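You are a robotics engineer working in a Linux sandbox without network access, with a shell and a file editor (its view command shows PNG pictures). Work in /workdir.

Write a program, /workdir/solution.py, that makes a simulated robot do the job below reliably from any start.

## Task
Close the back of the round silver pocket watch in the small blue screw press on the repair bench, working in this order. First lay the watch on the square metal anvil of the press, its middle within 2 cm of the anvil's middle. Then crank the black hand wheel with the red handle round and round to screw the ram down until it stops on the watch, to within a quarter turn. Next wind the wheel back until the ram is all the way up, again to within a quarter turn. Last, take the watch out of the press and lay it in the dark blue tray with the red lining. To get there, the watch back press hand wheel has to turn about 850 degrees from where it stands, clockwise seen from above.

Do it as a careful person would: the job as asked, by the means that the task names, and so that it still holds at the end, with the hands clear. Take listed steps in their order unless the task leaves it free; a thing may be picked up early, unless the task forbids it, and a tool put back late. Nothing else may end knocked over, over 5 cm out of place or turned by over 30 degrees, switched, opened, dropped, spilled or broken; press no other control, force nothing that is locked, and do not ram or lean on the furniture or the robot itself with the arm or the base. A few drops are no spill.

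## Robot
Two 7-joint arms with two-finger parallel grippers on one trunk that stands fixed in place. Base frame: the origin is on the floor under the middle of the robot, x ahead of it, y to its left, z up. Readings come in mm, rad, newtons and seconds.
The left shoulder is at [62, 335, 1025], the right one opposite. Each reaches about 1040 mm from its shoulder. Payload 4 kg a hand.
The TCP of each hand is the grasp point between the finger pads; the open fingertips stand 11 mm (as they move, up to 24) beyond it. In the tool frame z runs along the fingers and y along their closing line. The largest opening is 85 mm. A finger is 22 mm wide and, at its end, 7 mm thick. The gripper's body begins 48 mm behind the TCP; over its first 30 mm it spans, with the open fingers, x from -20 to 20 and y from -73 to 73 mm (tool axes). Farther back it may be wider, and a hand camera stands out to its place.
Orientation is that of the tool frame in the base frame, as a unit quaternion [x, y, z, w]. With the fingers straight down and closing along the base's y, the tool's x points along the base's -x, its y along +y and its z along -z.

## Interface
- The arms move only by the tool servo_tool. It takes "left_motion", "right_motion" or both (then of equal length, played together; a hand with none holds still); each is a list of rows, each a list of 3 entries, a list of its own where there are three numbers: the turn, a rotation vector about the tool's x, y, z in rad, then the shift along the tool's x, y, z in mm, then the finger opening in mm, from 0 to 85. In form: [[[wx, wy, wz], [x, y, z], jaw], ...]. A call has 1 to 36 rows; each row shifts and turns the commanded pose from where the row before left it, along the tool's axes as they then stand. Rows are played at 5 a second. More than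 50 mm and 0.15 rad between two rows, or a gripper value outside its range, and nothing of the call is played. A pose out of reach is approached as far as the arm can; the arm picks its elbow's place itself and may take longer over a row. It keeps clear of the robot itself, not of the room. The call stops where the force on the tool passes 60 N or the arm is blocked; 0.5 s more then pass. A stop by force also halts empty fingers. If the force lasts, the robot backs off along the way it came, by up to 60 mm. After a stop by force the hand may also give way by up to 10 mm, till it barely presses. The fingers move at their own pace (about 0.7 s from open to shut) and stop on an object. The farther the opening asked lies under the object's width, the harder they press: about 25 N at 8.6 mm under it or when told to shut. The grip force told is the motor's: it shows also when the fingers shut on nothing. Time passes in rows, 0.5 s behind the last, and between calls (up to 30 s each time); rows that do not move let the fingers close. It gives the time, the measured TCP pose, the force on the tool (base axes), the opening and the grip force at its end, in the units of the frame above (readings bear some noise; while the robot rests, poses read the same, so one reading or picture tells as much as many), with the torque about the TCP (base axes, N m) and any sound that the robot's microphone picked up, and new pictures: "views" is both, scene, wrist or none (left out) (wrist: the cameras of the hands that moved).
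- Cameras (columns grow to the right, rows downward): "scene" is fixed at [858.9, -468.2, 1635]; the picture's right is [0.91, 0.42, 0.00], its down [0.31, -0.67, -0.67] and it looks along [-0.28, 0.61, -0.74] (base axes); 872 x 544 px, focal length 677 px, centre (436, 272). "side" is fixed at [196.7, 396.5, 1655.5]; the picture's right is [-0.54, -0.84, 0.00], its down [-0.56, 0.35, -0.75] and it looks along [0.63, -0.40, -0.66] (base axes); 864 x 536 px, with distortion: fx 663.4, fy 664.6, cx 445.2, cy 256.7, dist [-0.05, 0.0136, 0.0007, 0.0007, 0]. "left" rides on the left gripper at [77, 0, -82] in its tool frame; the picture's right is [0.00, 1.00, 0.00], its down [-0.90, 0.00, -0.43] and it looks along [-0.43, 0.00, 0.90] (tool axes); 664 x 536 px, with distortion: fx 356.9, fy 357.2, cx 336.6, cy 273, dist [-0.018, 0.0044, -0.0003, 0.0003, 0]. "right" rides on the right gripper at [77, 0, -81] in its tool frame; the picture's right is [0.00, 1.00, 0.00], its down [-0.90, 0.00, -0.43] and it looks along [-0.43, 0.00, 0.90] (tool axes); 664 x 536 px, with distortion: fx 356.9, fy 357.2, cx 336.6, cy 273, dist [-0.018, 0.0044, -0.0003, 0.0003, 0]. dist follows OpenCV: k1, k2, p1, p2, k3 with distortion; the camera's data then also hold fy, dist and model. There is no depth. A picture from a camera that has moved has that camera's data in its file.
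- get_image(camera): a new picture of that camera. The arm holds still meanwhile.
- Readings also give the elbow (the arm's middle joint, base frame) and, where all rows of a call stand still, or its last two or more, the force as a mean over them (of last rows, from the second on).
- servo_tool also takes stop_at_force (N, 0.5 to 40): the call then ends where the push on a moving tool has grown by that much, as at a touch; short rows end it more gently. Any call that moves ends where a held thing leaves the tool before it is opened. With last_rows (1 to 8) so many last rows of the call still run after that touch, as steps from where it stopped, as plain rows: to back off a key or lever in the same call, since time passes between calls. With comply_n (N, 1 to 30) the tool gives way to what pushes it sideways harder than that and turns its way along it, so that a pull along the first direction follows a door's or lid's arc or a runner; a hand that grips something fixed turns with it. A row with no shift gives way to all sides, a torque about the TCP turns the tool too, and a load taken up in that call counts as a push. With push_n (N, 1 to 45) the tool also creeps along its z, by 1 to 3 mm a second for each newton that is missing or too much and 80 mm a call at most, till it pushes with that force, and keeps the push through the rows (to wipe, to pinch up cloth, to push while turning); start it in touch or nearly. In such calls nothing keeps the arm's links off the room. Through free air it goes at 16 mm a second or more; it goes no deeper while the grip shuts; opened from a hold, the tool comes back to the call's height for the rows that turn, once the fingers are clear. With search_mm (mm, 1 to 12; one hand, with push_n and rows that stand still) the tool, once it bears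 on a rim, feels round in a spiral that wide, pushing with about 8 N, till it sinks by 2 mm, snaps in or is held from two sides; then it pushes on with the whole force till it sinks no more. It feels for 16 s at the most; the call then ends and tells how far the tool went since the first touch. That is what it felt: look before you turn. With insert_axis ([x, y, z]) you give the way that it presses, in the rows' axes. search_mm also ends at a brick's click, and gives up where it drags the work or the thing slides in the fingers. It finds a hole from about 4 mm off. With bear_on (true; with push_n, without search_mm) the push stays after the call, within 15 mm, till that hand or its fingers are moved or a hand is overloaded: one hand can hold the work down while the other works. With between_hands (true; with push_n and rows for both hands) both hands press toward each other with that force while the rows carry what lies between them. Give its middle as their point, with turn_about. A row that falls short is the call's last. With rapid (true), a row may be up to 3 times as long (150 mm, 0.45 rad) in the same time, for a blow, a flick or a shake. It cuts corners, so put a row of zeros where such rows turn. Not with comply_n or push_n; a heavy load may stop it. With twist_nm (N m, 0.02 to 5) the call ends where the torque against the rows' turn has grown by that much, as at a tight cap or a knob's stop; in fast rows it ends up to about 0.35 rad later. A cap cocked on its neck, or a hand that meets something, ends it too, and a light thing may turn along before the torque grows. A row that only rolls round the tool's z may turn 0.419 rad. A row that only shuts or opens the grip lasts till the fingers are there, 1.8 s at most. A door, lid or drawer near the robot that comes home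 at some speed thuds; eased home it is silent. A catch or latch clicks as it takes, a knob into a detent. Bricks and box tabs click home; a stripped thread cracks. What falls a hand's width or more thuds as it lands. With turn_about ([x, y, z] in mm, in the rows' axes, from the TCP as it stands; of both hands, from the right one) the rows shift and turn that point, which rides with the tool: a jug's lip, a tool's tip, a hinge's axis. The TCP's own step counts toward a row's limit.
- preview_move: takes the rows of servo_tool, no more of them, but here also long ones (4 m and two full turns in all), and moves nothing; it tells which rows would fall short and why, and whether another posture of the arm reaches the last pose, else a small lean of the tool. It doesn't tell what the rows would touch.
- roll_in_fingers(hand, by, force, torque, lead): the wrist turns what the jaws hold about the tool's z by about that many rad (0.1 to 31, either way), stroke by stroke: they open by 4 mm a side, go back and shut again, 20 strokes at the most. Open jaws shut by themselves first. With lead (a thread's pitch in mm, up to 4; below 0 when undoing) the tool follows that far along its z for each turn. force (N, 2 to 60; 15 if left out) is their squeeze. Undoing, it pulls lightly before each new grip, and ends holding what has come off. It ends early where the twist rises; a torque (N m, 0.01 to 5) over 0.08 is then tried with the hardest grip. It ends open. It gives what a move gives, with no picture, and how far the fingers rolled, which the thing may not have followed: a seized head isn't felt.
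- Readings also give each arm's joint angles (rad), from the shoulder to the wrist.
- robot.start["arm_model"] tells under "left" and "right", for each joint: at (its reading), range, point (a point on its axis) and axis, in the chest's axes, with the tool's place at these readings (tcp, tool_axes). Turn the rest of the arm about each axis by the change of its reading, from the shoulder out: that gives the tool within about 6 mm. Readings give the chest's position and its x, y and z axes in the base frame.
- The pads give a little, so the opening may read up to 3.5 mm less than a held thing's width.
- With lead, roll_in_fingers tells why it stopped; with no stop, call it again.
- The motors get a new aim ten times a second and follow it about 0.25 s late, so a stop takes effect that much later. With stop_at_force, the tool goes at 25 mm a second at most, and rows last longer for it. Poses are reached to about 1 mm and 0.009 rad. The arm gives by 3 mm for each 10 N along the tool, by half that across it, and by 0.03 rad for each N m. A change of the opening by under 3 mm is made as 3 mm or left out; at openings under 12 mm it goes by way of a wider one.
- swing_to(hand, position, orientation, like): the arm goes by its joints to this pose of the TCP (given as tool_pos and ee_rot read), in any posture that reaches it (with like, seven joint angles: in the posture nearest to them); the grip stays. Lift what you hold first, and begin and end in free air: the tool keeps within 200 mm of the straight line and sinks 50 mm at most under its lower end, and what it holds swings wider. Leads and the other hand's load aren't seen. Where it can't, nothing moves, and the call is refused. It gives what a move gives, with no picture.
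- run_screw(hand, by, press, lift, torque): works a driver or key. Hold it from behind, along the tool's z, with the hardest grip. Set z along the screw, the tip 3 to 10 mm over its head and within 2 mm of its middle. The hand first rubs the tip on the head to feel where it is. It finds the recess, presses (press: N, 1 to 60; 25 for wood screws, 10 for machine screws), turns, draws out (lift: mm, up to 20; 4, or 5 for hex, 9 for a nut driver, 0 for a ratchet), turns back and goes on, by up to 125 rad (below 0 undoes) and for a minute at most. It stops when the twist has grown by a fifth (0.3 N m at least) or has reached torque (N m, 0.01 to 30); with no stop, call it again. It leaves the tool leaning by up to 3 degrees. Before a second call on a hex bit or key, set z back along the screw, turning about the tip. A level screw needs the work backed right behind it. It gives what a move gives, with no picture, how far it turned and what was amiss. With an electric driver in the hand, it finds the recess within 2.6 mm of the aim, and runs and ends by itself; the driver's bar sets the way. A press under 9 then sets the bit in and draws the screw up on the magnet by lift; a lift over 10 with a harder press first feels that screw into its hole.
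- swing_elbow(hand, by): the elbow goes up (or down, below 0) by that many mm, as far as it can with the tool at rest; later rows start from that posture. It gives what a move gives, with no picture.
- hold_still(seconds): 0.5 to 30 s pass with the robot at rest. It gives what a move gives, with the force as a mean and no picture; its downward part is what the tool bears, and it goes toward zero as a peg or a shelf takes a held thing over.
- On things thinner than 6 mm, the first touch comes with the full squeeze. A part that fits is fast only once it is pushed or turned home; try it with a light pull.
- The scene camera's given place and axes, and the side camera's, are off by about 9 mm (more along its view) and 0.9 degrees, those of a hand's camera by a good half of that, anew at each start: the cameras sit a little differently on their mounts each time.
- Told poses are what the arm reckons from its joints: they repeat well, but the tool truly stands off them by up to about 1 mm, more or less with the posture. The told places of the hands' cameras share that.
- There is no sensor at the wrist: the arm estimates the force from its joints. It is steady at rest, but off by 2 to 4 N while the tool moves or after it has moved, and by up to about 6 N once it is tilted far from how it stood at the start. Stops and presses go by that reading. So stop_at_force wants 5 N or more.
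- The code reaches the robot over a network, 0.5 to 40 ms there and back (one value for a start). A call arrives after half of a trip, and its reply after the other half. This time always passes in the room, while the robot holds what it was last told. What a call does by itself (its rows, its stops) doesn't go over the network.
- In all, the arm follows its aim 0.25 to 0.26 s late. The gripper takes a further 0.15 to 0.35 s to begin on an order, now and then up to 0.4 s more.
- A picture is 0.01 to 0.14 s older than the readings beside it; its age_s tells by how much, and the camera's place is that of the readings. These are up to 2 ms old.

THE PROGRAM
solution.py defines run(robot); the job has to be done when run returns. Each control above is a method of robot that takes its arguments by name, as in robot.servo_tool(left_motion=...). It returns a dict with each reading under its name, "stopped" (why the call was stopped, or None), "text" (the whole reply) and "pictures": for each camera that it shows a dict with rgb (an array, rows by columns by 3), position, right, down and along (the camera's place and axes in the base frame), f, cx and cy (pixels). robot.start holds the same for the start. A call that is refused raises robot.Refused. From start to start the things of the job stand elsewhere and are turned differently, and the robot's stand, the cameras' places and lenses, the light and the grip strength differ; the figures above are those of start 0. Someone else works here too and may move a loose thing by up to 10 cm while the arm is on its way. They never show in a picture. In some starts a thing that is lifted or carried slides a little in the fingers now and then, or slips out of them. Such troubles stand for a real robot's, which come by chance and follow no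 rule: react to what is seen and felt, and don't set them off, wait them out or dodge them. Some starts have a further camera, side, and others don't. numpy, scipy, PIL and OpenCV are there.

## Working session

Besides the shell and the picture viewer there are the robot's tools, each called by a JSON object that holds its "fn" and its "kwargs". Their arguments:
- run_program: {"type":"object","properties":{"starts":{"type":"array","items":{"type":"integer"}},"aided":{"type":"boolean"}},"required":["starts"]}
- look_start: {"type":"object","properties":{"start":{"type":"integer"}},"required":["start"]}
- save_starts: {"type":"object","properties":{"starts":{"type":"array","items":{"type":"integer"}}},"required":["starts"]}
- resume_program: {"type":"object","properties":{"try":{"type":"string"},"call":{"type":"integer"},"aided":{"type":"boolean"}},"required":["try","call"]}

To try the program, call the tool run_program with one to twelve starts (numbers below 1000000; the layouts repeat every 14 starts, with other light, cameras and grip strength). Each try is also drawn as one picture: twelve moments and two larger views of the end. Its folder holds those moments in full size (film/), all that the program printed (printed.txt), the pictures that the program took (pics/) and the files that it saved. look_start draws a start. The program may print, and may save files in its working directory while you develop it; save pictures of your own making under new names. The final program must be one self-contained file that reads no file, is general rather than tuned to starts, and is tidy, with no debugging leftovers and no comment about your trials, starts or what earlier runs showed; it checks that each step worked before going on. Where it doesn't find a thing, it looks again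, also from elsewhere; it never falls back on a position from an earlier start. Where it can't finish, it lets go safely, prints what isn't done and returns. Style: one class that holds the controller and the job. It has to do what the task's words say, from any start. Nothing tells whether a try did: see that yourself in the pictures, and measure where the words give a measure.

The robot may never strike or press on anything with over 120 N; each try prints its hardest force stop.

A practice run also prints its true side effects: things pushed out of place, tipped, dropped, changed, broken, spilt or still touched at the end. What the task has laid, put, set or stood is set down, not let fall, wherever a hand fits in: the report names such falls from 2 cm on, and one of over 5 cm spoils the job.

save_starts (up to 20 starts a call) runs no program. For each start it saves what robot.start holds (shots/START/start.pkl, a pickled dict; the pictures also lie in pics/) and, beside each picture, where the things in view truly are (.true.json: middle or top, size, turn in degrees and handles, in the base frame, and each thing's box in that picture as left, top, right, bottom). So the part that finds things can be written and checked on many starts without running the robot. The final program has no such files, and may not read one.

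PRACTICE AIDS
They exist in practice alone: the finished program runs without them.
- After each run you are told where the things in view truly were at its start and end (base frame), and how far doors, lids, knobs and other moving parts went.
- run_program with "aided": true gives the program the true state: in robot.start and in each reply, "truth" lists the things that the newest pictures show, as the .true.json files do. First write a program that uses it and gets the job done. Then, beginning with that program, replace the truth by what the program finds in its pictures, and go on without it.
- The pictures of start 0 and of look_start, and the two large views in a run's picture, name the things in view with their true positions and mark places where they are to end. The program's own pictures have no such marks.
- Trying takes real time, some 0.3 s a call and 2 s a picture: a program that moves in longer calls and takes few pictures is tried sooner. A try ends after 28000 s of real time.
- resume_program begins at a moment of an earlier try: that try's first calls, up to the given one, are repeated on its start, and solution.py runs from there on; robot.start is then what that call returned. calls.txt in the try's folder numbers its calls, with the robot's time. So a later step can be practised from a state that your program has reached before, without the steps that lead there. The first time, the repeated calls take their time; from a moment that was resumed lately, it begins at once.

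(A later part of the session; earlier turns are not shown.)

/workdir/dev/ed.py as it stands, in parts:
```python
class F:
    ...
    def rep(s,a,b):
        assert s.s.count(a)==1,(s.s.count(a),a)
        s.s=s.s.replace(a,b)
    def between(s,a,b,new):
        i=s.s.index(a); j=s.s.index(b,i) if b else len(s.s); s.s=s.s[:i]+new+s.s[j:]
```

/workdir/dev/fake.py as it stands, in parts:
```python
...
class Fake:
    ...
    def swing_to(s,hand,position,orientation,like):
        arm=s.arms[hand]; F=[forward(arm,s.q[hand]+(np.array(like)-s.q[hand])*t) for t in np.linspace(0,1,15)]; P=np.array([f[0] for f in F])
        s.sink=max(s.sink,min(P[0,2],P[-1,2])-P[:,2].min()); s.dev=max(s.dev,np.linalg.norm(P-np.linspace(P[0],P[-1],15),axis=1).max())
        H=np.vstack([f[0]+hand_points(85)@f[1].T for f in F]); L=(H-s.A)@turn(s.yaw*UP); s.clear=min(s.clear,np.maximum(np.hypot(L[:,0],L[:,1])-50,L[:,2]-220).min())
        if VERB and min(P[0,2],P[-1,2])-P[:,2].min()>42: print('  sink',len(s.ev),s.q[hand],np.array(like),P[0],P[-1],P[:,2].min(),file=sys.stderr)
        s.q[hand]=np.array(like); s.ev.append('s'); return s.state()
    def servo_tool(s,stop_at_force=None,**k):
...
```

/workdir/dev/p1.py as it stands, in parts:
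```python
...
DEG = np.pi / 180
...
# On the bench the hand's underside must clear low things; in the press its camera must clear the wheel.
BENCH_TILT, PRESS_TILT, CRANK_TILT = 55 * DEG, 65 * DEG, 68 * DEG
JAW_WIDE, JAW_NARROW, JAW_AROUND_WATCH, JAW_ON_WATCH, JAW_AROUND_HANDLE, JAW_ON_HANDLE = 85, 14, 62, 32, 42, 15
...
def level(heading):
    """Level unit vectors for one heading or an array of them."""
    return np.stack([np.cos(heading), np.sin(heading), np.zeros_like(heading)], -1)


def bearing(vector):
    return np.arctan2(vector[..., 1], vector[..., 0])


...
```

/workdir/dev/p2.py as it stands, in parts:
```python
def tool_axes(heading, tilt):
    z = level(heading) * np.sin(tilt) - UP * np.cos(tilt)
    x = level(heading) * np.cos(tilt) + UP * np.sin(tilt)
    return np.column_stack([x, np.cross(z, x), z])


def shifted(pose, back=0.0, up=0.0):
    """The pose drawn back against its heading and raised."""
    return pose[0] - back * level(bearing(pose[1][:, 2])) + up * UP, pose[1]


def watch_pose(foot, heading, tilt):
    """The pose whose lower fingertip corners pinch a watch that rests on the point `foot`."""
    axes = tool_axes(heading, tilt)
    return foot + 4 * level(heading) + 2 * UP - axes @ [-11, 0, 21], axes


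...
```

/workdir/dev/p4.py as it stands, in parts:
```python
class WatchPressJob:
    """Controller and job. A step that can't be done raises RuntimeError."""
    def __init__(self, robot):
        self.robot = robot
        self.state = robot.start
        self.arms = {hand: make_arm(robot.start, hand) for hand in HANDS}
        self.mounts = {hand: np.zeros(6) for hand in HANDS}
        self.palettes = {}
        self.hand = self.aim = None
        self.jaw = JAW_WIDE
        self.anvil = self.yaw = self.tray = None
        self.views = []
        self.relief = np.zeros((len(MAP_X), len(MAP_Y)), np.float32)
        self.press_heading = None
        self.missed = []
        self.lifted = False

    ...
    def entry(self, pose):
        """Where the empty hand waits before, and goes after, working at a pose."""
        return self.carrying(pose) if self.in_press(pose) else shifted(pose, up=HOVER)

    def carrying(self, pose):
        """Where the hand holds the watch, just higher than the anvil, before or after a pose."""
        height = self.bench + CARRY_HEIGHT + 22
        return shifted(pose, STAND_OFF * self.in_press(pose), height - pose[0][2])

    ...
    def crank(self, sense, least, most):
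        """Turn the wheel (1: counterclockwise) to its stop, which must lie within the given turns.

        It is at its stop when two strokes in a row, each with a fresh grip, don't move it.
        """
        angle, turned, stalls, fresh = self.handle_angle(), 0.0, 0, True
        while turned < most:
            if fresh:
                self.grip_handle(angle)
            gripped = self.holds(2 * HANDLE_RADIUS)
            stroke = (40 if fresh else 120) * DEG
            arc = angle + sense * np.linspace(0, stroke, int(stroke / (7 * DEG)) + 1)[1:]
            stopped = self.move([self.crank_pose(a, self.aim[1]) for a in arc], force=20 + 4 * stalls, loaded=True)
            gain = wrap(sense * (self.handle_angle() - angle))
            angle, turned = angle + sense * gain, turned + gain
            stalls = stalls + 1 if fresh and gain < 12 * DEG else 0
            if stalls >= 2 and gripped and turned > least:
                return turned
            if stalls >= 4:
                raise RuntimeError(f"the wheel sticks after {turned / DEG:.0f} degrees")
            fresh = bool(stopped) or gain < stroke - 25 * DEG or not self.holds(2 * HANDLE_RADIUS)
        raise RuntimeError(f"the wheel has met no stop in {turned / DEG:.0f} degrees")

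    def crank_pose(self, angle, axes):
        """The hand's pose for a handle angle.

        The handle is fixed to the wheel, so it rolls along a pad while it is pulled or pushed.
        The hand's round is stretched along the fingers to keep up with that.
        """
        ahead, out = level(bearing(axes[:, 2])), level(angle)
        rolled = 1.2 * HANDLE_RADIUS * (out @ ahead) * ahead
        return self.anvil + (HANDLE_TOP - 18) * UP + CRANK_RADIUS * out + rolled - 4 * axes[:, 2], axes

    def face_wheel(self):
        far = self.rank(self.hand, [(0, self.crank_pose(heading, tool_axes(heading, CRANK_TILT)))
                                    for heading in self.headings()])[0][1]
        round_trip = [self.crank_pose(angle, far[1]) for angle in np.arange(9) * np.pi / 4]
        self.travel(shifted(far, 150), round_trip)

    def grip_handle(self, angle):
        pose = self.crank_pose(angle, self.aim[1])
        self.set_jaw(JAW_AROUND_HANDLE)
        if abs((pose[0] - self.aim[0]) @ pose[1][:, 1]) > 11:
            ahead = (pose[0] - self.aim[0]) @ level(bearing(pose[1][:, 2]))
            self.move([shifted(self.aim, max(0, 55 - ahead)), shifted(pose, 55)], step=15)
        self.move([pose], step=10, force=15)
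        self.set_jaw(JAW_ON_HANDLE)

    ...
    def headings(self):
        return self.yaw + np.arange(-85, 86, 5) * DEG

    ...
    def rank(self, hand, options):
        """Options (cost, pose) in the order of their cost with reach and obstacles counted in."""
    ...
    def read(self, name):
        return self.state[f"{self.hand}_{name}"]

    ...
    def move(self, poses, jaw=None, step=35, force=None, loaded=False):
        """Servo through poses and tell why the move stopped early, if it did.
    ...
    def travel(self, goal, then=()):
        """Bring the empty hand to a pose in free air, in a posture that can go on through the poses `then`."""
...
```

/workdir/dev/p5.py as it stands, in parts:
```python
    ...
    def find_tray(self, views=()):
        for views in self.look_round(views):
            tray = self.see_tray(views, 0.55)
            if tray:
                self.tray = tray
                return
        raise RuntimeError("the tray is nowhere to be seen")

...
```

```bash
cd /workdir/dev; for s in 115 120; do echo == $s; grep -v "pic " ../runs/016_start$s/log.txt | sed -n '/plan_carry/,$p' | sed -E 's/ ez [0-9]+//; s/(un)?load_press\///; s/carry\///; s/screw_down\/|wind_up\///; s/stopped in row ([0-9]+) \([a-z]+ hand\): /r\1 /; s/the force on the tool changed by.*/touch/; s/ +/ /g; s/, /,/g' | grep -v see_watch | tr '\n' '~' | sed 's/~ -> handle_angle/ A/g' | tr '~' '\n' | cut -c1-170; done | grep -v "^[0-9.]* pick"
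```

```text
== 115
 -> plan_carry ('right',[15,30])
33.6 travel/change_posture/rise r [736,-182,1092] F [-2,-4,2] g 62.5 0.1 q [0.2,0.4,-0.0,1.9,-0.0,-0.5,0.0] 
36.0 travel/change_posture/fold/swing SWING r [561,-218,1259] F [-2,-1,2] g 62.5 0.1 q [0.2,-0.2,-0.0,2.1,-0.0,-0.1,0.0] 
40.9 travel/change_posture/fold/swing SWING r [553,-240,1223] F [-2,-2,2] g 62.5 0.1 q [0.2,-0.2,0.0,2.1,0.8,0.1,-1.4] 
45.0 travel/change_posture/swing SWING r [758,-48,1092] F [-3,-1,2] g 62.5 0.1 q [0.7,0.9,0.1,0.8,0.9,1.2,-1.4] 
46.4 travel r [784,-65,975] F [0,-1,1] g 62.5 0.0 q [0.7,1.0,0.1,1.0,1.0,1.0,-1.7] 
56.6 put_on_anvil r [803,-109,903] F [-1,0,1] g 47.2 24.2 q [0.8,1.0,0.5,1.4,1.6,0.5,-2.4] 
 -> slide_in_fingers -3.6128221163239824
61.9 put_on_anvil r [908,-139,903] F [-3,-1,1] g 47.2 23.8 q [0.6,1.1,0.3,1.1,1.4,0.5,-2.0] 
64.1 put_on_anvil/set_down r [910,-138,895] F [-2,-3,3] g 47.2 23.9 q [0.6,1.1,0.3,1.1,1.4,0.5,-2.0] STOP r8 touch
64.8 put_on_anvil/set_down r [910,-138,895] F [-2,-2,2] g 47.2 24.1 q [0.6,1.1,0.3,1.1,1.4,0.5,-2.0] 
66.4 put_on_anvil/set_down/set_jaw r [910,-138,895] F [-2,-3,2] g 62.0 0.1 q [0.6,1.1,0.3,1.1,1.4,0.5,-2.0] 
69.1 withdraw r [805,-109,907] F [-3,-1,2] g 62.0 0.1 q [0.8,1.0,0.5,1.4,1.6,0.5,-2.4] 
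71.1 face_wheel/travel r [827,-98,1068] F [-3,-2,1] g 62.0 0.1 q [0.7,0.9,0.3,1.0,1.1,0.9,-1.7]  A 316
72.8 crank/grip_handle/set_jaw r [827,-97,1068] F [-3,-2,1] g 42.0 0.1 q [0.7,0.9,0.3,1.0,1.1,0.9,-1.7] 
75.0 crank/grip_handle r [905,-148,1067] F [-1,-1,0] g 42.0 0.0 q [0.6,1.0,0.2,0.8,1.0,0.8,-1.5] 
78.0 crank/grip_handle r [954,-172,1067] F [-2,-2,2] g 42.0 0.1 q [0.4,1.1,0.2,0.5,1.0,0.9,-1.3] 
80.0 crank/grip_handle/set_jaw r [955,-172,1068] F [-2,-3,1] g 17.2 16.4 q [0.4,1.1,0.2,0.5,1.0,0.8,-1.3] 
81.8 crank r [927,-181,1068] F [3,0,1] g 17.5 17.9 q [0.5,1.0,0.2,0.8,1.0,0.8,-1.5]  A 280
86.3 crank r [869,-127,1067] F [-4,-8,1] g 17.2 21.1 q [0.6,0.9,0.3,0.9,1.1,0.8,-1.6]  A 172
90.8 crank r [942,-108,1068] F [-4,1,1] g 17.2 20.2 q [0.5,1.2,0.1,0.2,0.9,1.0,-1.2]  A 48
95.2 crank r [937,-181,1068] F [4,1,1] g 16.8 20.1 q [0.5,1.1,0.3,0.7,0.9,0.8,-1.4]  A 289
99.8 crank r [871,-133,1067] F [3,-7,1] g 17.5 20.8 q [0.7,1.0,0.4,0.9,0.9,0.8,-1.6]  A 176
105.0 crank r [940,-106,1068] F [-2,-1,2] g 17.5 19.8 q [0.5,1.2,0.3,0.3,0.8,1.0,-1.2]  A 58
109.7 crank r [943,-178,1068] F [1,1,2] g 17.2 21.6 q [0.5,1.1,0.4,0.6,0.7,0.8,-1.3]  A 300
114.9 crank r [871,-141,1067] F [8,-5,0] g 17.5 21.3 q [0.7,1.0,0.6,1.0,0.8,0.7,-1.5]  A 189
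117.3 crank r [872,-121,1067] F [-3,-2,1] g 17.5 20.3 q [0.7,1.0,0.5,0.9,0.8,0.8,-1.5] STOP r9 touch A 161
119.0 crank/grip_handle/set_jaw r [872,-121,1067] F [-1,-2,1] g 42.5 0.0 q [0.7,1.0,0.5,0.9,0.8,0.8,-1.5] 
119.7 crank/grip_handle r [871,-121,1066] F [0,-3,1] g 42.5 0.0 q [0.7,1.0,0.5,0.9,0.8,0.8,-1.5] 
121.6 crank/grip_handle/set_jaw r [871,-121,1066] F [0,-4,2] g 17.5 20.3 q [0.7,1.0,0.5,0.9,0.8,0.8,-1.5] 
123.0 crank r [871,-120,1066] F [-3,-3,2] g 17.5 19.7 q [0.7,1.0,0.5,0.8,0.8,0.9,-1.5] STOP r4 touch A 162
124.6 crank/grip_handle/set_jaw r [872,-120,1066] F [-2,-2,0] g 42.5 0.0 q [0.7,1.0,0.5,0.8,0.8,0.8,-1.5] 
125.3 crank/grip_handle r [871,-120,1066] F [-2,-1,2] g 42.5 0.1 q [0.7,1.0,0.5,0.8,0.8,0.8,-1.5] 
127.1 crank/grip_handle/set_jaw r [871,-121,1067] F [-2,-1,2] g 17.5 20.4 q [0.7,1.0,0.5,0.8,0.8,0.8,-1.5] 
128.5 crank r [872,-120,1067] F [-3,-1,3] g 17.5 20.2 q [0.7,1.0,0.5,0.7,0.7,0.9,-1.4] STOP r4 touch A 161 A 160
130.5 crank/grip_handle/set_jaw r [872,-119,1066] F [-2,-2,0] g 42.5 0.0 q [0.7,1.0,0.5,0.8,0.8,0.9,-1.4] 
131.2 crank/grip_handle r [872,-119,1067] F [-1,-2,1] g 42.5 0.0 q [0.7,1.0,0.5,0.8,0.8,0.9,-1.4] 
133.2 crank/grip_handle/set_jaw r [872,-120,1067] F [-2,-5,1] g 17.5 19.8 q [0.7,1.0,0.5,0.8,0.7,0.9,-1.4] 
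134.9 crank r [875,-146,1067] F [-3,1,1] g 17.2 19.3 q [0.7,1.0,0.5,0.8,0.8,0.8,-1.5]  A 196
139.5 crank r [957,-173,1067] F [-6,-5,2] g 16.8 18.0 q [0.4,1.3,0.4,0.0,0.6,1.1,-1.1]  A 318
140.4 crank r [958,-173,1067] F [-6,-5,2] g 16.8 18.1 q [0.4,1.3,0.4,0.0,0.6,1.1,-1.1] right hand out of reach,approached as far as the arm can: row 1 (row 1: joint 4 at 
142.5 crank/grip_handle/set_jaw r [958,-173,1067] F [-1,-1,2] g 41.5 0.1 q [0.4,1.3,0.4,0.0,0.6,1.1,-1.1] 
143.2 crank/grip_handle r [956,-168,1066] F [-1,-2,2] g 41.5 0.0 q [0.4,1.3,0.4,0.1,0.6,1.1,-1.1] 
145.2 crank/grip_handle/set_jaw r [957,-169,1066] F [-1,-4,1] g 17.2 16.4 q [0.4,1.3,0.4,0.0,0.6,1.1,-1.1] 
146.0 crank r [958,-168,1066] F [-4,-6,1] g 17.2 16.6 q [0.4,1.3,0.4,0.0,0.6,1.1,-1.1] right hand out of reach,approached as far as the arm can: row 1 (row 1: joint 4 at 
148.4 crank/grip_handle/set_jaw r [958,-168,1066] F [-2,-2,2] g 42.0 0.2 q [0.4,1.3,0.4,0.1,0.6,1.1,-1.1] 
150.3 crank/grip_handle r [910,-139,1068] F [0,-1,0] g 42.0 0.1 q [0.6,1.1,0.5,0.6,0.7,0.9,-1.3] 
153.3 crank/grip_handle r [958,-169,1065] F [-3,-1,2] g 42.0 0.1 q [0.4,1.3,0.4,0.0,0.6,1.1,-1.1] 
155.3 crank/grip_handle/set_jaw r [958,-169,1065] F [-9,-2,2] g 17.2 16.5 q [0.4,1.3,0.4,0.0,0.6,1.1,-1.1] 
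156.1 crank r [958,-169,1065] F [-8,-2,2] g 17.2 16.6 q [0.4,1.3,0.4,0.0,0.6,1.1,-1.1] right hand out of reach,approached as far as the arm can: row 1 (row 1: joint 4 at 
158.3 crank/grip_handle/set_jaw r [959,-168,1065] F [-3,-1,1] g 42.0 0.1 q [0.4,1.3,0.4,0.0,0.6,1.1,-1.1] 
160.4 crank/grip_handle r [910,-141,1068] F [-1,-1,0] g 42.0 0.1 q [0.6,1.1,0.5,0.6,0.7,0.9,-1.3] 
163.3 crank/grip_handle r [957,-170,1067] F [-1,-2,1] g 42.0 0.2 q [0.4,1.3,0.5,0.0,0.5,1.1,-1.1] 
165.4 crank/grip_handle/set_jaw r [958,-169,1068] F [-1,-2,2] g 17.2 17.4 q [0.4,1.3,0.5,0.0,0.5,1.1,-1.1] 
166.2 crank r [957,-170,1068] F [1,-2,2] g 17.2 16.8 q [0.4,1.3,0.5,0.0,0.5,1.1,-1.1] right hand out of reach,approached as far as the arm can: row 1 (row 1: joint 4 at i
168.0 crank/grip_handle/set_jaw r [958,-169,1067] F [-2,-3,1] g 42.0 0.0 q [0.4,1.3,0.5,0.0,0.5,1.1,-1.1] 
170.2 crank/grip_handle r [908,-144,1068] F [-1,-2,1] g 42.0 0.2 q [0.6,1.1,0.6,0.6,0.6,0.9,-1.3] 
173.1 crank/grip_handle r [956,-172,1067] F [0,-1,2] g 42.0 0.1 q [0.5,1.3,0.5,0.2,0.5,1.0,-1.1] 
175.0 crank/grip_handle/set_jaw r [956,-171,1068] F [-2,-3,3] g 16.8 16.2 q [0.5,1.3,0.5,0.2,0.5,1.0,-1.1] 
176.1 crank r [959,-169,1068] F [-5,-4,2] g 17.2 17.6 q [0.4,1.3,0.5,0.0,0.5,1.1,-1.1] right hand out of reach,approached as far as the arm can: row 2 (row 2: joint 4 at 
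178.6 stand_clear/withdraw/set_jaw r [958,-168,1068] F [-2,-1,1] g 62.0 0.0 q [0.4,1.3,0.5,0.0,0.5,1.1,-1.1] 
182.3 stand_clear/withdraw r [814,-85,1078] F [-2,-1,2] g 62.0 0.1 q [1.0,1.0,0.8,1.0,0.5,0.8,-1.4] 
183.0 stand_clear/rise r [802,-79,1089] F [-1,1,1] g 62.0 0.0 q [1.0,1.0,0.8,1.0,0.5,0.8,-1.4] 
186.7 stand_clear/fold/swing SWING r [550,-234,1216] F [-3,-1,4] g 62.0 0.1 q [0.2,-0.2,0.0,2.1,0.5,0.1,-1.4] 
== 120
 -> plan_carry ('right',[55,30])
36.5 travel/change_posture/rise r [743,-282,1096] F [-2,2,-2] g 61.9 0.0 q [0.1,0.4,0.0,1.9,0.0,-0.5,-0.0] 
38.8 travel/change_posture/fold/swing SWING r [572,-292,1259] F [-2,3,-1] g 62.3 0.1 q [0.1,-0.2,0.0,2.1,-0.0,-0.1,0.0] 
42.5 travel/change_posture/fold/swing SWING r [561,-313,1222] F [-2,0,-1] g 62.3 0.1 q [0.0,-0.2,-0.0,2.1,0.9,0.1,-1.1] 
44.8 travel/change_posture/swing SWING r [744,-156,1096] F [-1,2,0] g 62.3 0.1 q [0.4,0.4,0.0,1.6,0.9,0.3,-1.1] 
46.2 travel r [772,-155,980] F [-1,3,-1] g 62.3 0.1 q [0.7,0.7,0.6,1.7,1.0,-0.1,-1.4] 
56.7 put_on_anvil r [819,-223,907] F [-2,2,-4] g 47.9 23.4 q [0.9,1.2,1.1,1.5,0.4,0.0,-1.5] 
 -> slide_in_fingers -2.6925806203915816
61.9 put_on_anvil r [921,-264,907] F [-2,3,0] g 47.9 22.5 q [0.6,1.2,0.9,1.1,0.4,0.1,-1.4] 
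64.1 put_on_anvil/set_down r [921,-264,898] F [-1,4,4] g 47.9 23.1 q [0.6,1.2,0.9,1.1,0.4,0.1,-1.4] 
64.8 put_on_anvil/set_down r [920,-264,898] F [-2,5,-1] g 47.9 22.4 q [0.6,1.2,0.9,1.1,0.4,0.1,-1.4] 
66.5 put_on_anvil/set_down/set_jaw r [920,-264,898] F [-2,4,-2] g 62.6 0.1 q [0.6,1.2,0.9,1.1,0.4,0.1,-1.4] 
69.1 withdraw r [820,-224,910] F [0,3,-2] g 62.3 0.1 q [0.9,1.2,1.1,1.5,0.3,0.0,-1.4] 
71.1 face_wheel/travel r [844,-214,1072] F [-2,2,-2] g 62.3 0.1 q [0.9,1.0,0.9,1.1,0.4,0.6,-1.3]  A 308
72.7 crank/grip_handle/set_jaw r [844,-215,1072] F [-2,3,-1] g 42.5 0.0 q [0.9,1.0,0.9,1.1,0.4,0.6,-1.3] 
75.0 crank/grip_handle r [915,-276,1071] F [1,3,-1] g 42.5 0.0 q [0.6,1.0,0.8,0.9,0.4,0.6,-1.2] 
77.9 crank/grip_handle r [963,-304,1072] F [-3,5,-4] g 42.5 0.1 q [0.5,1.1,0.7,0.6,0.3,0.7,-1.1] 
79.8 crank/grip_handle/set_jaw r [963,-304,1072] F [-3,4,-4] g 17.3 20.9 q [0.4,1.1,0.7,0.6,0.3,0.7,-1.1] 
82.1 crank r [934,-310,1072] F [5,4,-2] g 17.6 19.7 q [0.5,1.1,0.8,0.8,0.4,0.6,-1.2]  A 270
86.6 crank r [885,-249,1072] F [-2,-2,-3] g 17.3 18.9 q [0.7,1.0,0.9,1.0,0.4,0.6,-1.3]  A 160
91.1 crank r [961,-241,1072] F [-9,4,-1] g 16.9 16.4 q [0.5,1.2,0.8,0.4,0.3,0.9,-1.1]  A 42
95.9 crank r [945,-309,1072] F [2,0,-1] g 16.9 20.4 q [0.5,1.1,0.8,0.8,0.3,0.6,-1.2]  A 284
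100.5 crank r [884,-256,1072] F [3,0,-2] g 17.6 19.3 q [0.7,1.0,0.9,1.0,0.4,0.6,-1.3]  A 169
104.9 crank r [956,-236,1072] F [-8,4,-2] g 17.6 17.7 q [0.5,1.2,0.8,0.5,0.3,0.8,-1.1]  A 50
109.7 crank r [952,-308,1072] F [2,3,-3] g 17.3 20.2 q [0.5,1.1,0.8,0.7,0.3,0.6,-1.1]  A 292
114.3 crank r [885,-261,1072] F [6,-3,-4] g 17.6 19.9 q [0.7,1.0,0.9,1.0,0.3,0.5,-1.3]  A 176
116.6 crank r [887,-244,1072] F [-1,1,0] g 17.6 20.3 q [0.7,1.0,0.9,0.9,0.3,0.7,-1.3] STOP r8 touch A 154
118.4 crank/grip_handle/set_jaw r [887,-244,1072] F [0,1,-1] g 42.5 0.1 q [0.7,1.0,0.9,0.9,0.3,0.7,-1.3] 
119.1 crank/grip_handle r [886,-243,1071] F [1,2,-1] g 42.5 0.1 q [0.7,1.0,0.9,0.9,0.3,0.7,-1.3] 
120.9 crank/grip_handle/set_jaw r [885,-243,1071] F [1,2,-1] g 17.6 19.6 q [0.7,1.0,0.9,0.9,0.3,0.6,-1.3] 
122.3 crank r [886,-243,1071] F [-1,1,-1] g 17.6 18.9 q [0.7,1.1,0.9,0.9,0.3,0.7,-1.3] STOP r4 touch A 155
123.9 crank/grip_handle/set_jaw r [887,-243,1071] F [-1,1,-2] g 42.5 0.1 q [0.7,1.1,0.9,0.9,0.3,0.7,-1.3] 
124.7 crank/grip_handle r [886,-243,1072] F [-2,1,-1] g 42.5 0.1 q [0.7,1.1,0.9,0.9,0.3,0.7,-1.3] 
126.2 crank/grip_handle/set_jaw r [886,-244,1072] F [-2,2,-2] g 17.6 19.3 q [0.7,1.1,0.9,0.9,0.3,0.7,-1.3] 
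127.7 crank r [887,-243,1072] F [-4,2,-1] g 17.6 19.3 q [0.7,1.1,0.9,0.8,0.3,0.8,-1.3] STOP r4 touch A 154 A 154
129.4 crank/grip_handle/set_jaw r [888,-243,1072] F [-1,5,-2] g 42.5 0.0 q [0.7,1.1,0.9,0.8,0.3,0.8,-1.3] 
130.1 crank/grip_handle r [887,-242,1072] F [-1,4,-3] g 42.5 0.1 q [0.7,1.1,0.9,0.8,0.3,0.8,-1.3] 
131.9 crank/grip_handle/set_jaw r [886,-243,1072] F [-2,2,-3] g 17.6 18.6 q [0.7,1.1,0.9,0.8,0.3,0.8,-1.3] 
134.3 crank r [887,-270,1072] F [-3,6,-3] g 17.3 19.0 q [0.7,1.0,0.9,0.9,0.3,0.7,-1.2]  A 188
139.4 crank r [964,-304,1072] F [-7,2,-1] g 16.9 18.2 q [0.4,1.2,0.8,0.3,0.2,0.9,-1.1]  A 307
141.0 crank r [973,-298,1072] F [-3,1,-1] g 17.3 19.4 q [0.3,1.3,0.8,0.0,0.2,1.1,-1.1] right hand out of reach,approached as far as the arm can: row 4 (row 4: joint 4 at 
142.9 crank/grip_handle/set_jaw r [972,-293,1071] F [-3,4,-3] g 42.1 0.0 q [0.3,1.3,0.8,0.0,0.2,1.1,-1.1] 
143.8 crank/grip_handle r [972,-297,1071] F [0,4,-2] g 42.1 0.0 q [0.3,1.3,0.8,0.1,0.2,1.0,-1.1] 
145.5 crank/grip_handle/set_jaw r [972,-297,1071] F [-2,4,-2] g 17.3 20.3 q [0.3,1.3,0.8,0.1,0.2,1.0,-1.1] 
146.5 crank r [973,-295,1071] F [-3,2,-2] g 17.3 20.1 q [0.3,1.3,0.8,0.0,0.2,1.1,-1.1] right hand out of reach,approached as far as the arm can: row 2 (row 2: joint 4 at 
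148.3 crank/grip_handle/set_jaw r [973,-292,1071] F [-2,2,-2] g 42.1 0.0 q [0.3,1.3,0.8,0.0,0.2,1.1,-1.1] 
150.8 crank/grip_handle r [930,-262,1070] F [-1,4,-3] g 42.1 0.0 q [0.6,1.2,0.9,0.6,0.2,0.8,-1.2] 
154.3 crank/grip_handle r [973,-294,1072] F [-2,3,-4] g 42.1 0.0 q [0.3,1.3,0.8,0.0,0.2,1.1,-1.1] 
156.1 crank/grip_handle/set_jaw r [973,-295,1073] F [9,4,-2] g 17.3 20.1 q [0.3,1.3,0.8,0.0,0.2,1.1,-1.1] 
157.2 crank r [973,-294,1073] F [-4,0,-2] g 17.3 20.1 q [0.3,1.3,0.8,0.0,0.2,1.1,-1.1] right hand out of reach,approached as far as the arm can: row 2 (row 2: joint 4 at 
159.5 crank/grip_handle/set_jaw r [974,-294,1073] F [-1,4,-4] g 42.1 0.0 q [0.3,1.3,0.8,0.0,0.2,1.1,-1.1] 
161.4 crank/grip_handle r [929,-255,1070] F [-1,3,-4] g 42.1 0.2 q [0.6,1.2,0.9,0.6,0.3,0.9,-1.2] 
164.3 crank/grip_handle r [972,-294,1073] F [-1,4,-1] g 42.1 0.0 q [0.3,1.3,0.8,0.0,0.2,1.1,-1.1] 
166.2 crank/grip_handle/set_jaw r [972,-295,1072] F [9,4,0] g 17.3 20.0 q [0.3,1.3,0.8,0.0,0.2,1.1,-1.1] 
167.4 crank r [974,-294,1072] F [-4,0,-3] g 17.3 19.1 q [0.3,1.3,0.8,0.0,0.2,1.1,-1.1] right hand out of reach,approached as far as the arm can: row 2 (row 2: joint 4 at 
169.2 crank/grip_handle/set_jaw r [973,-290,1071] F [-1,4,-3] g 42.1 0.0 q [0.3,1.3,0.8,0.0,0.2,1.1,-1.1] 
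171.0 crank/grip_handle r [930,-260,1073] F [-1,2,-2] g 42.1 0.0 q [0.6,1.2,0.9,0.6,0.2,0.9,-1.2] 
173.9 crank/grip_handle r [972,-295,1072] F [-1,4,0] g 42.1 0.0 q [0.3,1.3,0.9,0.0,0.1,1.1,-1.1] 
175.6 crank/grip_handle/set_jaw r [972,-295,1072] F [7,5,0] g 17.3 19.9 q [0.3,1.3,0.9,0.0,0.1,1.1,-1.1] 
176.4 crank r [972,-295,1072] F [7,4,1] g 17.3 19.7 q [0.3,1.3,0.9,0.0,0.1,1.1,-1.1] right hand out of reach,approached as far as the arm can: row 1 (row 1: joint 4 at it
178.9 stand_clear/withdraw/set_jaw r [972,-295,1072] F [-2,4,-3] g 61.6 0.0 q [0.3,1.3,0.9,0.0,0.1,1.1,-1.1] 
182.4 stand_clear/withdraw r [839,-192,1083] F [-2,3,-4] g 61.6 0.0 q [0.9,1.1,1.2,1.0,0.1,0.8,-1.2] 
183.3 stand_clear/rise r [829,-183,1096] F [-3,2,-3] g 61.6 0.1 q [0.9,1.1,1.2,1.0,0.1,0.8,-1.2] 
187.2 stand_clear/fold/swing SWING r [557,-296,1213] F [-1,3,-2] g 61.6 0.1 q [0.0,-0.2,-0.0,2.1,0.1,0.1,-1.1] 
```

```bash
cd /workdir/dev; cat > e3.py <<'E'
from ed import F
with F('p1.py') as f:
    f.rep("55 * DEG, 65 * DEG, 68 * DEG","55 * DEG, 66 * DEG, 68 * DEG")
with F('p4.py') as f:
    f.rep("        self.press_heading = None\n","        self.press_heading = self.crank_heading = None\n")
    f.rep("self.move([self.crank_pose(a, self.aim[1]) for a in arc], force=20 + 4 * stalls, loaded=True)",
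          "self.move([self.crank_pose(a, self.crank_heading) for a in arc], force=20 + 4 * stalls, loaded=True)")
    f.rep("def crank_pose(self, angle, axes):","def crank_pose(self, angle, heading):")
    f.rep("        ahead, out = level(bearing(axes[:, 2])), level(angle)\n","        axes, ahead, out = tool_axes(heading, CRANK_TILT), level(heading), level(angle)\n")
    f.between("    def face_wheel(self):","    def grip_handle",'''    def face_wheel(self):
        """Stand before the wheel at a heading that serves for its whole round, the far side included."""
        far_side = bearing(self.anvil - self.arms[self.hand].shoulder)
        far = self.rank(self.hand, [(0, self.crank_pose(far_side, heading)) for heading in self.headings()])[0][1]
        heading = self.crank_heading = bearing(far[1][:, 2])
        round_trip = [self.crank_pose(heading + angle, heading) for angle in np.arange(9) * np.pi / 4]
        self.travel(shifted(round_trip[0], 150), round_trip)

''')
    f.rep("pose = self.crank_pose(angle, self.aim[1])","pose = self.crank_pose(angle, self.crank_heading)")
E
python e3.py; grep -n -A16 "def face_wheel" p4.py; python fake.py 0 28 | cut -c1-100
cat > probe.py <<'E'

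def probe(j):
    j.find_tray(j.views)
    goal=j.rank(j.hand,[(0, watch_pose(j.anvil, h, PRESS_TILT)) for h in j.headings()])[0][1]
    j.travel(j.entry(goal),[goal]); lift=j.carrying(goal)[0][2]-goal[0][2]
    print('anvil',j.anvil,'mount',j.mounts[j.hand][:3],'lift',lift)
    for up in (lift,lift+4):
        j.move([shifted(goal,12,up)],step=10); out=[]
        for b in range(10,-7,-2):
            j.move([shifted(goal,b,up)],loaded=True); m=np.array(j.read('moment'))@goal[1][:,1]; out.append((b,round(float(m),2)))
            if abs(m-out[0][1])>0.6: break
        print(round(up),out)
    j.move([shifted(goal,20,lift)],step=10)
    raise RuntimeError('probe')
WatchPressJob.load_press=probe
E
cat p1.py p2.py p3.py p4.py p5.py harness.py probe.py > ../solution.py
```

```text
246:    def face_wheel(self):
247-        """Stand before the wheel at a heading that serves for its whole round, the far side included."""
248-        far_side = bearing(self.anvil - self.arms[self.hand].shoulder)
249-        far = self.rank(self.hand, [(0, self.crank_pose(far_side, heading)) for heading in self.headings()])[0][1]
250-        heading = self.crank_heading = bearing(far[1][:, 2])
251-        round_trip = [self.crank_pose(heading + angle, heading) for angle in np.arange(9) * np.pi / 4]
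252-        self.travel(shifted(round_trip[0], 150), round_trip)
253-
254-    def grip_handle(self, angle):
255-        pose = self.crank_pose(angle, self.crank_heading)
256-        self.set_jaw(JAW_AROUND_HANDLE)
257-        if abs((pose[0] - self.aim[0]) @ pose[1][:, 1]) > 11:
258-            ahead = (pose[0] - self.aim[0]) @ level(bearing(pose[1][:, 2]))
259-            self.move([shifted(self.aim, max(0, 55 - ahead)), shifted(pose, 55)], step=15)
260-        self.move([pose], step=10, force=15)
261-        self.set_jaw(JAW_ON_HANDLE)
262-
0 [SSs]|l-10||l-20| room 0.28 elb 442 dev 72 sink 8 clr 63 
1 [SSs]|l-5||l-30| room 0.31 elb 331 dev 109 sink 1 clr 89 
2 .S|r20||r-5| room 0.08 elb 403 dev 65 sink 2 clr 76 
3 [SSs]S|r30|SS|r30| room 0.18 elb 346 dev 83 sink 18 clr 69 
4 [SSs]S|l0||l0| room 0.21 elb 395 dev 70 sink 0 clr 52 
5 .|l-10||l-40| room 0.32 elb 346 dev 102 sink 26 clr 85 
6 [SSs]|l-10||l-35| room 0.24 elb 299 dev 44 sink 0 clr 95 
7 [SSs]|l5||l-5| room 0.08 elb 441 dev 29 sink 0 clr 105 
8 .S|r30||r30| room 0.27 elb 300 dev 52 sink 14 clr 106 
9 .S|r25|Sss|r25| room 0.25 elb 362 dev 46 sink 24 clr 11 
10 .S|l-5||l-5| room 0.33 elb 326 dev 123 sink 23 clr 65 
11 [SSs]S|r25|SS|r25| room 0.15 elb 300 dev 107 sink 18 clr 54 
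12 .|r30|S|r-45| room 0.10 elb 457 dev 83 sink 25 clr 63 
13 .S|r30|Sss|r10| room 0.11 elb 317 dev 64 sink 19 clr 7 
14 [SSs]|l-10||l-20| room 0.26 elb 317 dev 111 sink 0 clr 53 
15 [SSs]|l5||l-10| room 0.17 elb 436 dev 54 sink 0 clr 97 
16 [SSs]S|r20||r30| room 0.14 elb 405 dev 68 sink 0 clr 70 
17 [SSs]S|r30|SS|r30| room 0.12 elb 348 dev 84 sink 18 clr 68 
18 .S|l0||l0| room 0.27 elb 392 dev 70 sink 25 clr 52 
19 .|l-10||l-40| room 0.32 elb 347 dev 102 sink 25 clr 86 
20 [SSs]|l-10||l-35| room 0.32 elb 297 dev 46 sink 2 clr 92 
21 [SSs]|l5||l-5| room 0.12 elb 439 dev 30 sink 2 clr 101 
22 .S|r30||r30| room 0.09 elb 303 dev 53 sink 11 clr 107 
23 .S|r25|SS|r25| room 0.06 elb 365 dev 45 sink 21 clr 69 
24 [SSs]S|l-5||l-5| room 0.31 elb 321 dev 125 sink 2 clr 65 
25 [SSs]|l-15||l-20| room 0.23 elb 325 dev 111 sink 0 clr 41 
26 [SSs]S|l10|S|l0| room 0.19 elb 316 dev 112 sink 0 clr 92 
27 [SSs]S|l-10|s|l-35| room 0.20 elb 284 dev 167 sink 1 clr 79 
```

{"fn": "run_program", "kwargs": {"starts": [115,4], "aided": true}}

```text
start 115: the program ran to its end; ended at 60 s after 42 calls; force stops 0; side effects: none; picture: runs/017_start115/film.png
truly, at the start (base frame, mm): pocket watch middle [791.0, -68.0, 847.0], turned 50.0 degrees; watch press anvil top [921.0, -141.0, 869.0], turned -136.0 degrees; watch back press hand wheel middle [925.0, -145.0, 1031.0], turned to 180.0 degrees (shut 0.0, open 1300.0); finished repairs tray top [696.0, -182.0, 845.0], turned 76.0 degrees; pendant middle [360.0, -368.0, 848.0], turned 104.0 degrees; solder reel middle [497.0, -294.0, 853.0], turned 44.0 degrees; gift plaque middle [585.0, -83.0, 845.0], turned -136.0 degrees; gift plaque middle [506.0, -160.0, 845.0], turned -136.0 degrees; pendant middle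 [295.0, -431.0, 848.0], turned 44.0 degrees
truly, at the end (base frame, mm): pocket watch middle [791.0, -68.0, 847.0], turned 50.0 degrees; watch press anvil top [921.0, -141.0, 869.0], turned -136.0 degrees; watch back press hand wheel middle [925.0, -145.0, 1031.0], turned to 180.0 degrees (shut 0.0, open 1300.0); finished repairs tray top [696.0, -182.0, 845.0], turned 76.0 degrees; engraving pen switch middle [759.0, -328.0, 1011.0], slid to -0.0 (shut 0.0, open 2.0); engraving pen middle [758.0, -329.0, 929.0], turned -136.0 degrees; gift plaque middle [506.0, -160.0, 845.0], turned -136.0 degrees; solder reel middle [497.0, -294.0, 853.0], turned 44.0 degrees; gift plaque middle [585.0, -83.0, 845.0], turned -136.0 degrees; finished repairs tray middle [696.0, -182.0, 851.0], turned 76.0 degrees; watch box middle [888.0, -407.0, 1306.0], turned -133.0 degrees; watch box lid middle [888.0, -407.0, 1331.0], turned to -0.0 degrees (shut 0.0, open 105.0); soldering iron middle [594.0, -586.0, 963.0], turned 44.0 degrees; watch box middle [964.0, -325.0, 1306.0], turned -135.0 degrees; pendant middle [360.0, -368.0, 848.0], turned 104.0 degrees; soldering station switch middle [619.0, -476.0, 868.0], slid to -0.0 (shut 0.0, open 2.0)
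truly, parts that move: watch back press hand wheel turns from 0 (shut) to 1300 (open) degrees: 180 at the start, 180 to 180 on the way, 180 at the end; engraving pen switch slides from 0 (shut) to 2 (open) mm: -0 at the start, -0 to -0 on the way, -0 at the end; watch box lid turns from 0 (shut) to 105 (open) degrees: -0 at the start, -0 to -0 on the way, -0 at the end; soldering station switch slides from 0 (shut) to 2 (open) mm: -0 at the start, -0 to -0 on the way, -0 at the end; watch box lid turns from 0 (shut) to 105 (open) degrees: -0 at the start, -0 to -0 on the way, -0 at the end; watch box lid turns from 0 (shut) to 105 (open) degrees: -0 at the start, -0 to -0 on the way, -0 at the end; anklet bells drawer slides from 0 (shut) to 115 (open) mm: 0 at the start, 0 to 0 on the way, 0 at the end; watch back press ram slides from 0 (shut) to 36 (open) mm: 5 at the start, 5 to 5 on the way, 5 at the end
anvil [ 921.6 -140.6  869.2] mount [ 5.8 -0.4 -6.3] lift 12.409530461339614
12 [(10, -0.51), (8, -0.11), (6, -0.18), (4, -0.04), (2, -0.36), (0, -0.38), (-2, -0.06), (-4, -0.17), (-6, -0.26)]
16 [(10, -0.08), (8, -0.37), (6, -0.21), (4, -0.37), (2, -0.2), (0, 0.02), (-2, -0.55), (-4, -0.35), (-6, -0.12)]
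Stopped: probe. Not done: lay the watch on the anvil; screw the ram down onto the watch; wind the ram all the way up; lay the watch in the tray
cpu 4

start 4: the program ran to its end; ended at 57 s after 41 calls; force stops 0; side effects: none; picture: runs/017_start4/film.png
truly, at the start (base frame, mm): pocket watch middle [811.0, 123.0, 848.0], turned 139.0 degrees; watch press anvil top [834.0, 256.0, 869.0], turned -96.0 degrees; watch back press hand wheel middle [840.0, 255.0, 1032.0], turned to 180.0 degrees (shut 0.0, open 1300.0); finished repairs tray top [729.0, -101.0, 845.0], turned -2.0 degrees; gift plaque middle [550.0, -162.0, 845.0], turned -96.0 degrees; gift plaque middle [561.0, -53.0, 845.0], turned -96.0 degrees; pendant middle [548.0, -277.0, 848.0], turned 144.0 degrees; solder reel middle [629.0, -271.0, 854.0], turned 84.0 degrees
truly, at the end (base frame, mm): pocket watch middle [811.0, 123.0, 848.0], turned 139.0 degrees; watch press anvil top [834.0, 256.0, 869.0], turned -96.0 degrees; watch back press hand wheel middle [840.0, 255.0, 1032.0], turned to 180.0 degrees (shut 0.0, open 1300.0); finished repairs tray top [729.0, -101.0, 845.0], turned -2.0 degrees; pendant middle [539.0, -367.0, 848.0], turned 84.0 degrees; pendant middle [548.0, -277.0, 848.0], turned 144.0 degrees; locket middle [520.0, -455.0, 848.0], turned 64.0 degrees; pocket watch middle [603.0, 255.0, 848.0], turned -91.0 degrees; watch back press ram middle [834.0, 256.0, 937.0], slid to 5.0 (shut 0.0, open 36.0); gift plaque middle [550.0, -162.0, 845.0], turned -96.0 degrees; watch box middle [994.0, 248.0, 1306.0], turned -97.0 degrees; pocket watch middle [593.0, 155.0, 848.0], turned -91.0 degrees; watch box lid middle [994.0, 248.0, 1332.0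], turned to -0.0 degrees (shut 0.0, open 105.0); solder reel middle [629.0, -271.0, 854.0], turned 84.0 degrees; rinsing bowl middle [528.0, -567.0, 867.0], turned 84.0 degrees; watch box middle [984.0, 142.0, 1306.0], turned -96.0 degrees
truly, parts that move: watch back press hand wheel turns from 0 (shut) to 1300 (open) degrees: 180 at the start, 180 to 180 on the way, 180 at the end; engraving pen switch slides from 0 (shut) to 2 (open) mm: -0 at the start, -0 to -0 on the way, -0 at the end; watch back press ram slides from 0 (shut) to 36 (open) mm: 5 at the start, 5 to 5 on the way, 5 at the end; cell tester probe arm turns from -2 (shut) to 95 (open) degrees: 95 at the start, 95 to 95 on the way, 95 at the end; watch box lid turns from 0 (shut) to 105 (open) degrees: -0 at the start, -0 to -0 on the way, -0 at the end; demagnetiser key slides from 0 (shut) to 2 (open) mm: -0 at the start, -0 to -0 on the way, -0 at the end; cell charger go key slides from 0 (shut) to 2 (open) mm: -0 at the start, -0 to -0 on the way, -0 at the end
anvil [833.7 256.2 870.6] mount [1.4 2.9 6.8] lift 12.409530461339614
12 [(10, -0.34), (8, -0.3), (6, -0.28), (4, -0.14), (2, -0.25), (0, -0.23), (-2, -0.36), (-4, -0.31), (-6, -0.28)]
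16 [(10, -0.29), (8, -0.38), (6, -0.42), (4, -0.14), (2, -0.17), (0, -0.06), (-2, -0.2), (-4, -0.31), (-6, -0.39)]
Stopped: probe. Not done: lay the watch on the anvil; screw the ram down onto the watch; wind the ram all the way up; lay the watch in the tray
cpu 4
```

```bash
cd /workdir/dev; sed -i 's/55 \* DEG, 66 \* DEG, 68/55 * DEG, 65 * DEG, 68/' p1.py; python - <<'E'
s=open('fake.py').read()
s=s.replace("        s.q[hand]=np.array(like); s.ev","        if VERB and np.maximum(np.hypot(L[:,0],L[:,1])-50,L[:,2]-220).min()<40: print('  close',len(s.ev),s.q[hand],np.array(like),P[0]-s.A,P[-1]-s.A,file=sys.stderr)\n        s.q[hand]=np.array(like); s.ev")
open('fake.py','w').write(s)
E
V=1 python fake.py 13 14; V=1 python fake.py 9 10
echo 'WatchPressJob.screw_down=WatchPressJob.wind_up=lambda j:0' > stub.py; cat p1.py p2.py p3.py p4.py p5.py harness.py stub.py > ../solution.py
```

```text
13 .S|r30|Sss|r10| room 0.11 elb 317 dev 66 sink 18 clr 6 
9 .S|r25|SS|r25| room 0.25 elb 366 dev 46 sink 24 clr 69   room 2 [ 1.72 -0.13  1.08  1.26  0.13  1.94  2.55]
  close 13 [ 0.59  0.69  0.03  1.3  -1.79 -0.72  1.42] [-0.13  0.74 -0.    1.25 -1.44  0.78  1.79] [-145.54   36.29  222.  ] [-101.39  -83.62  222.15]
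```

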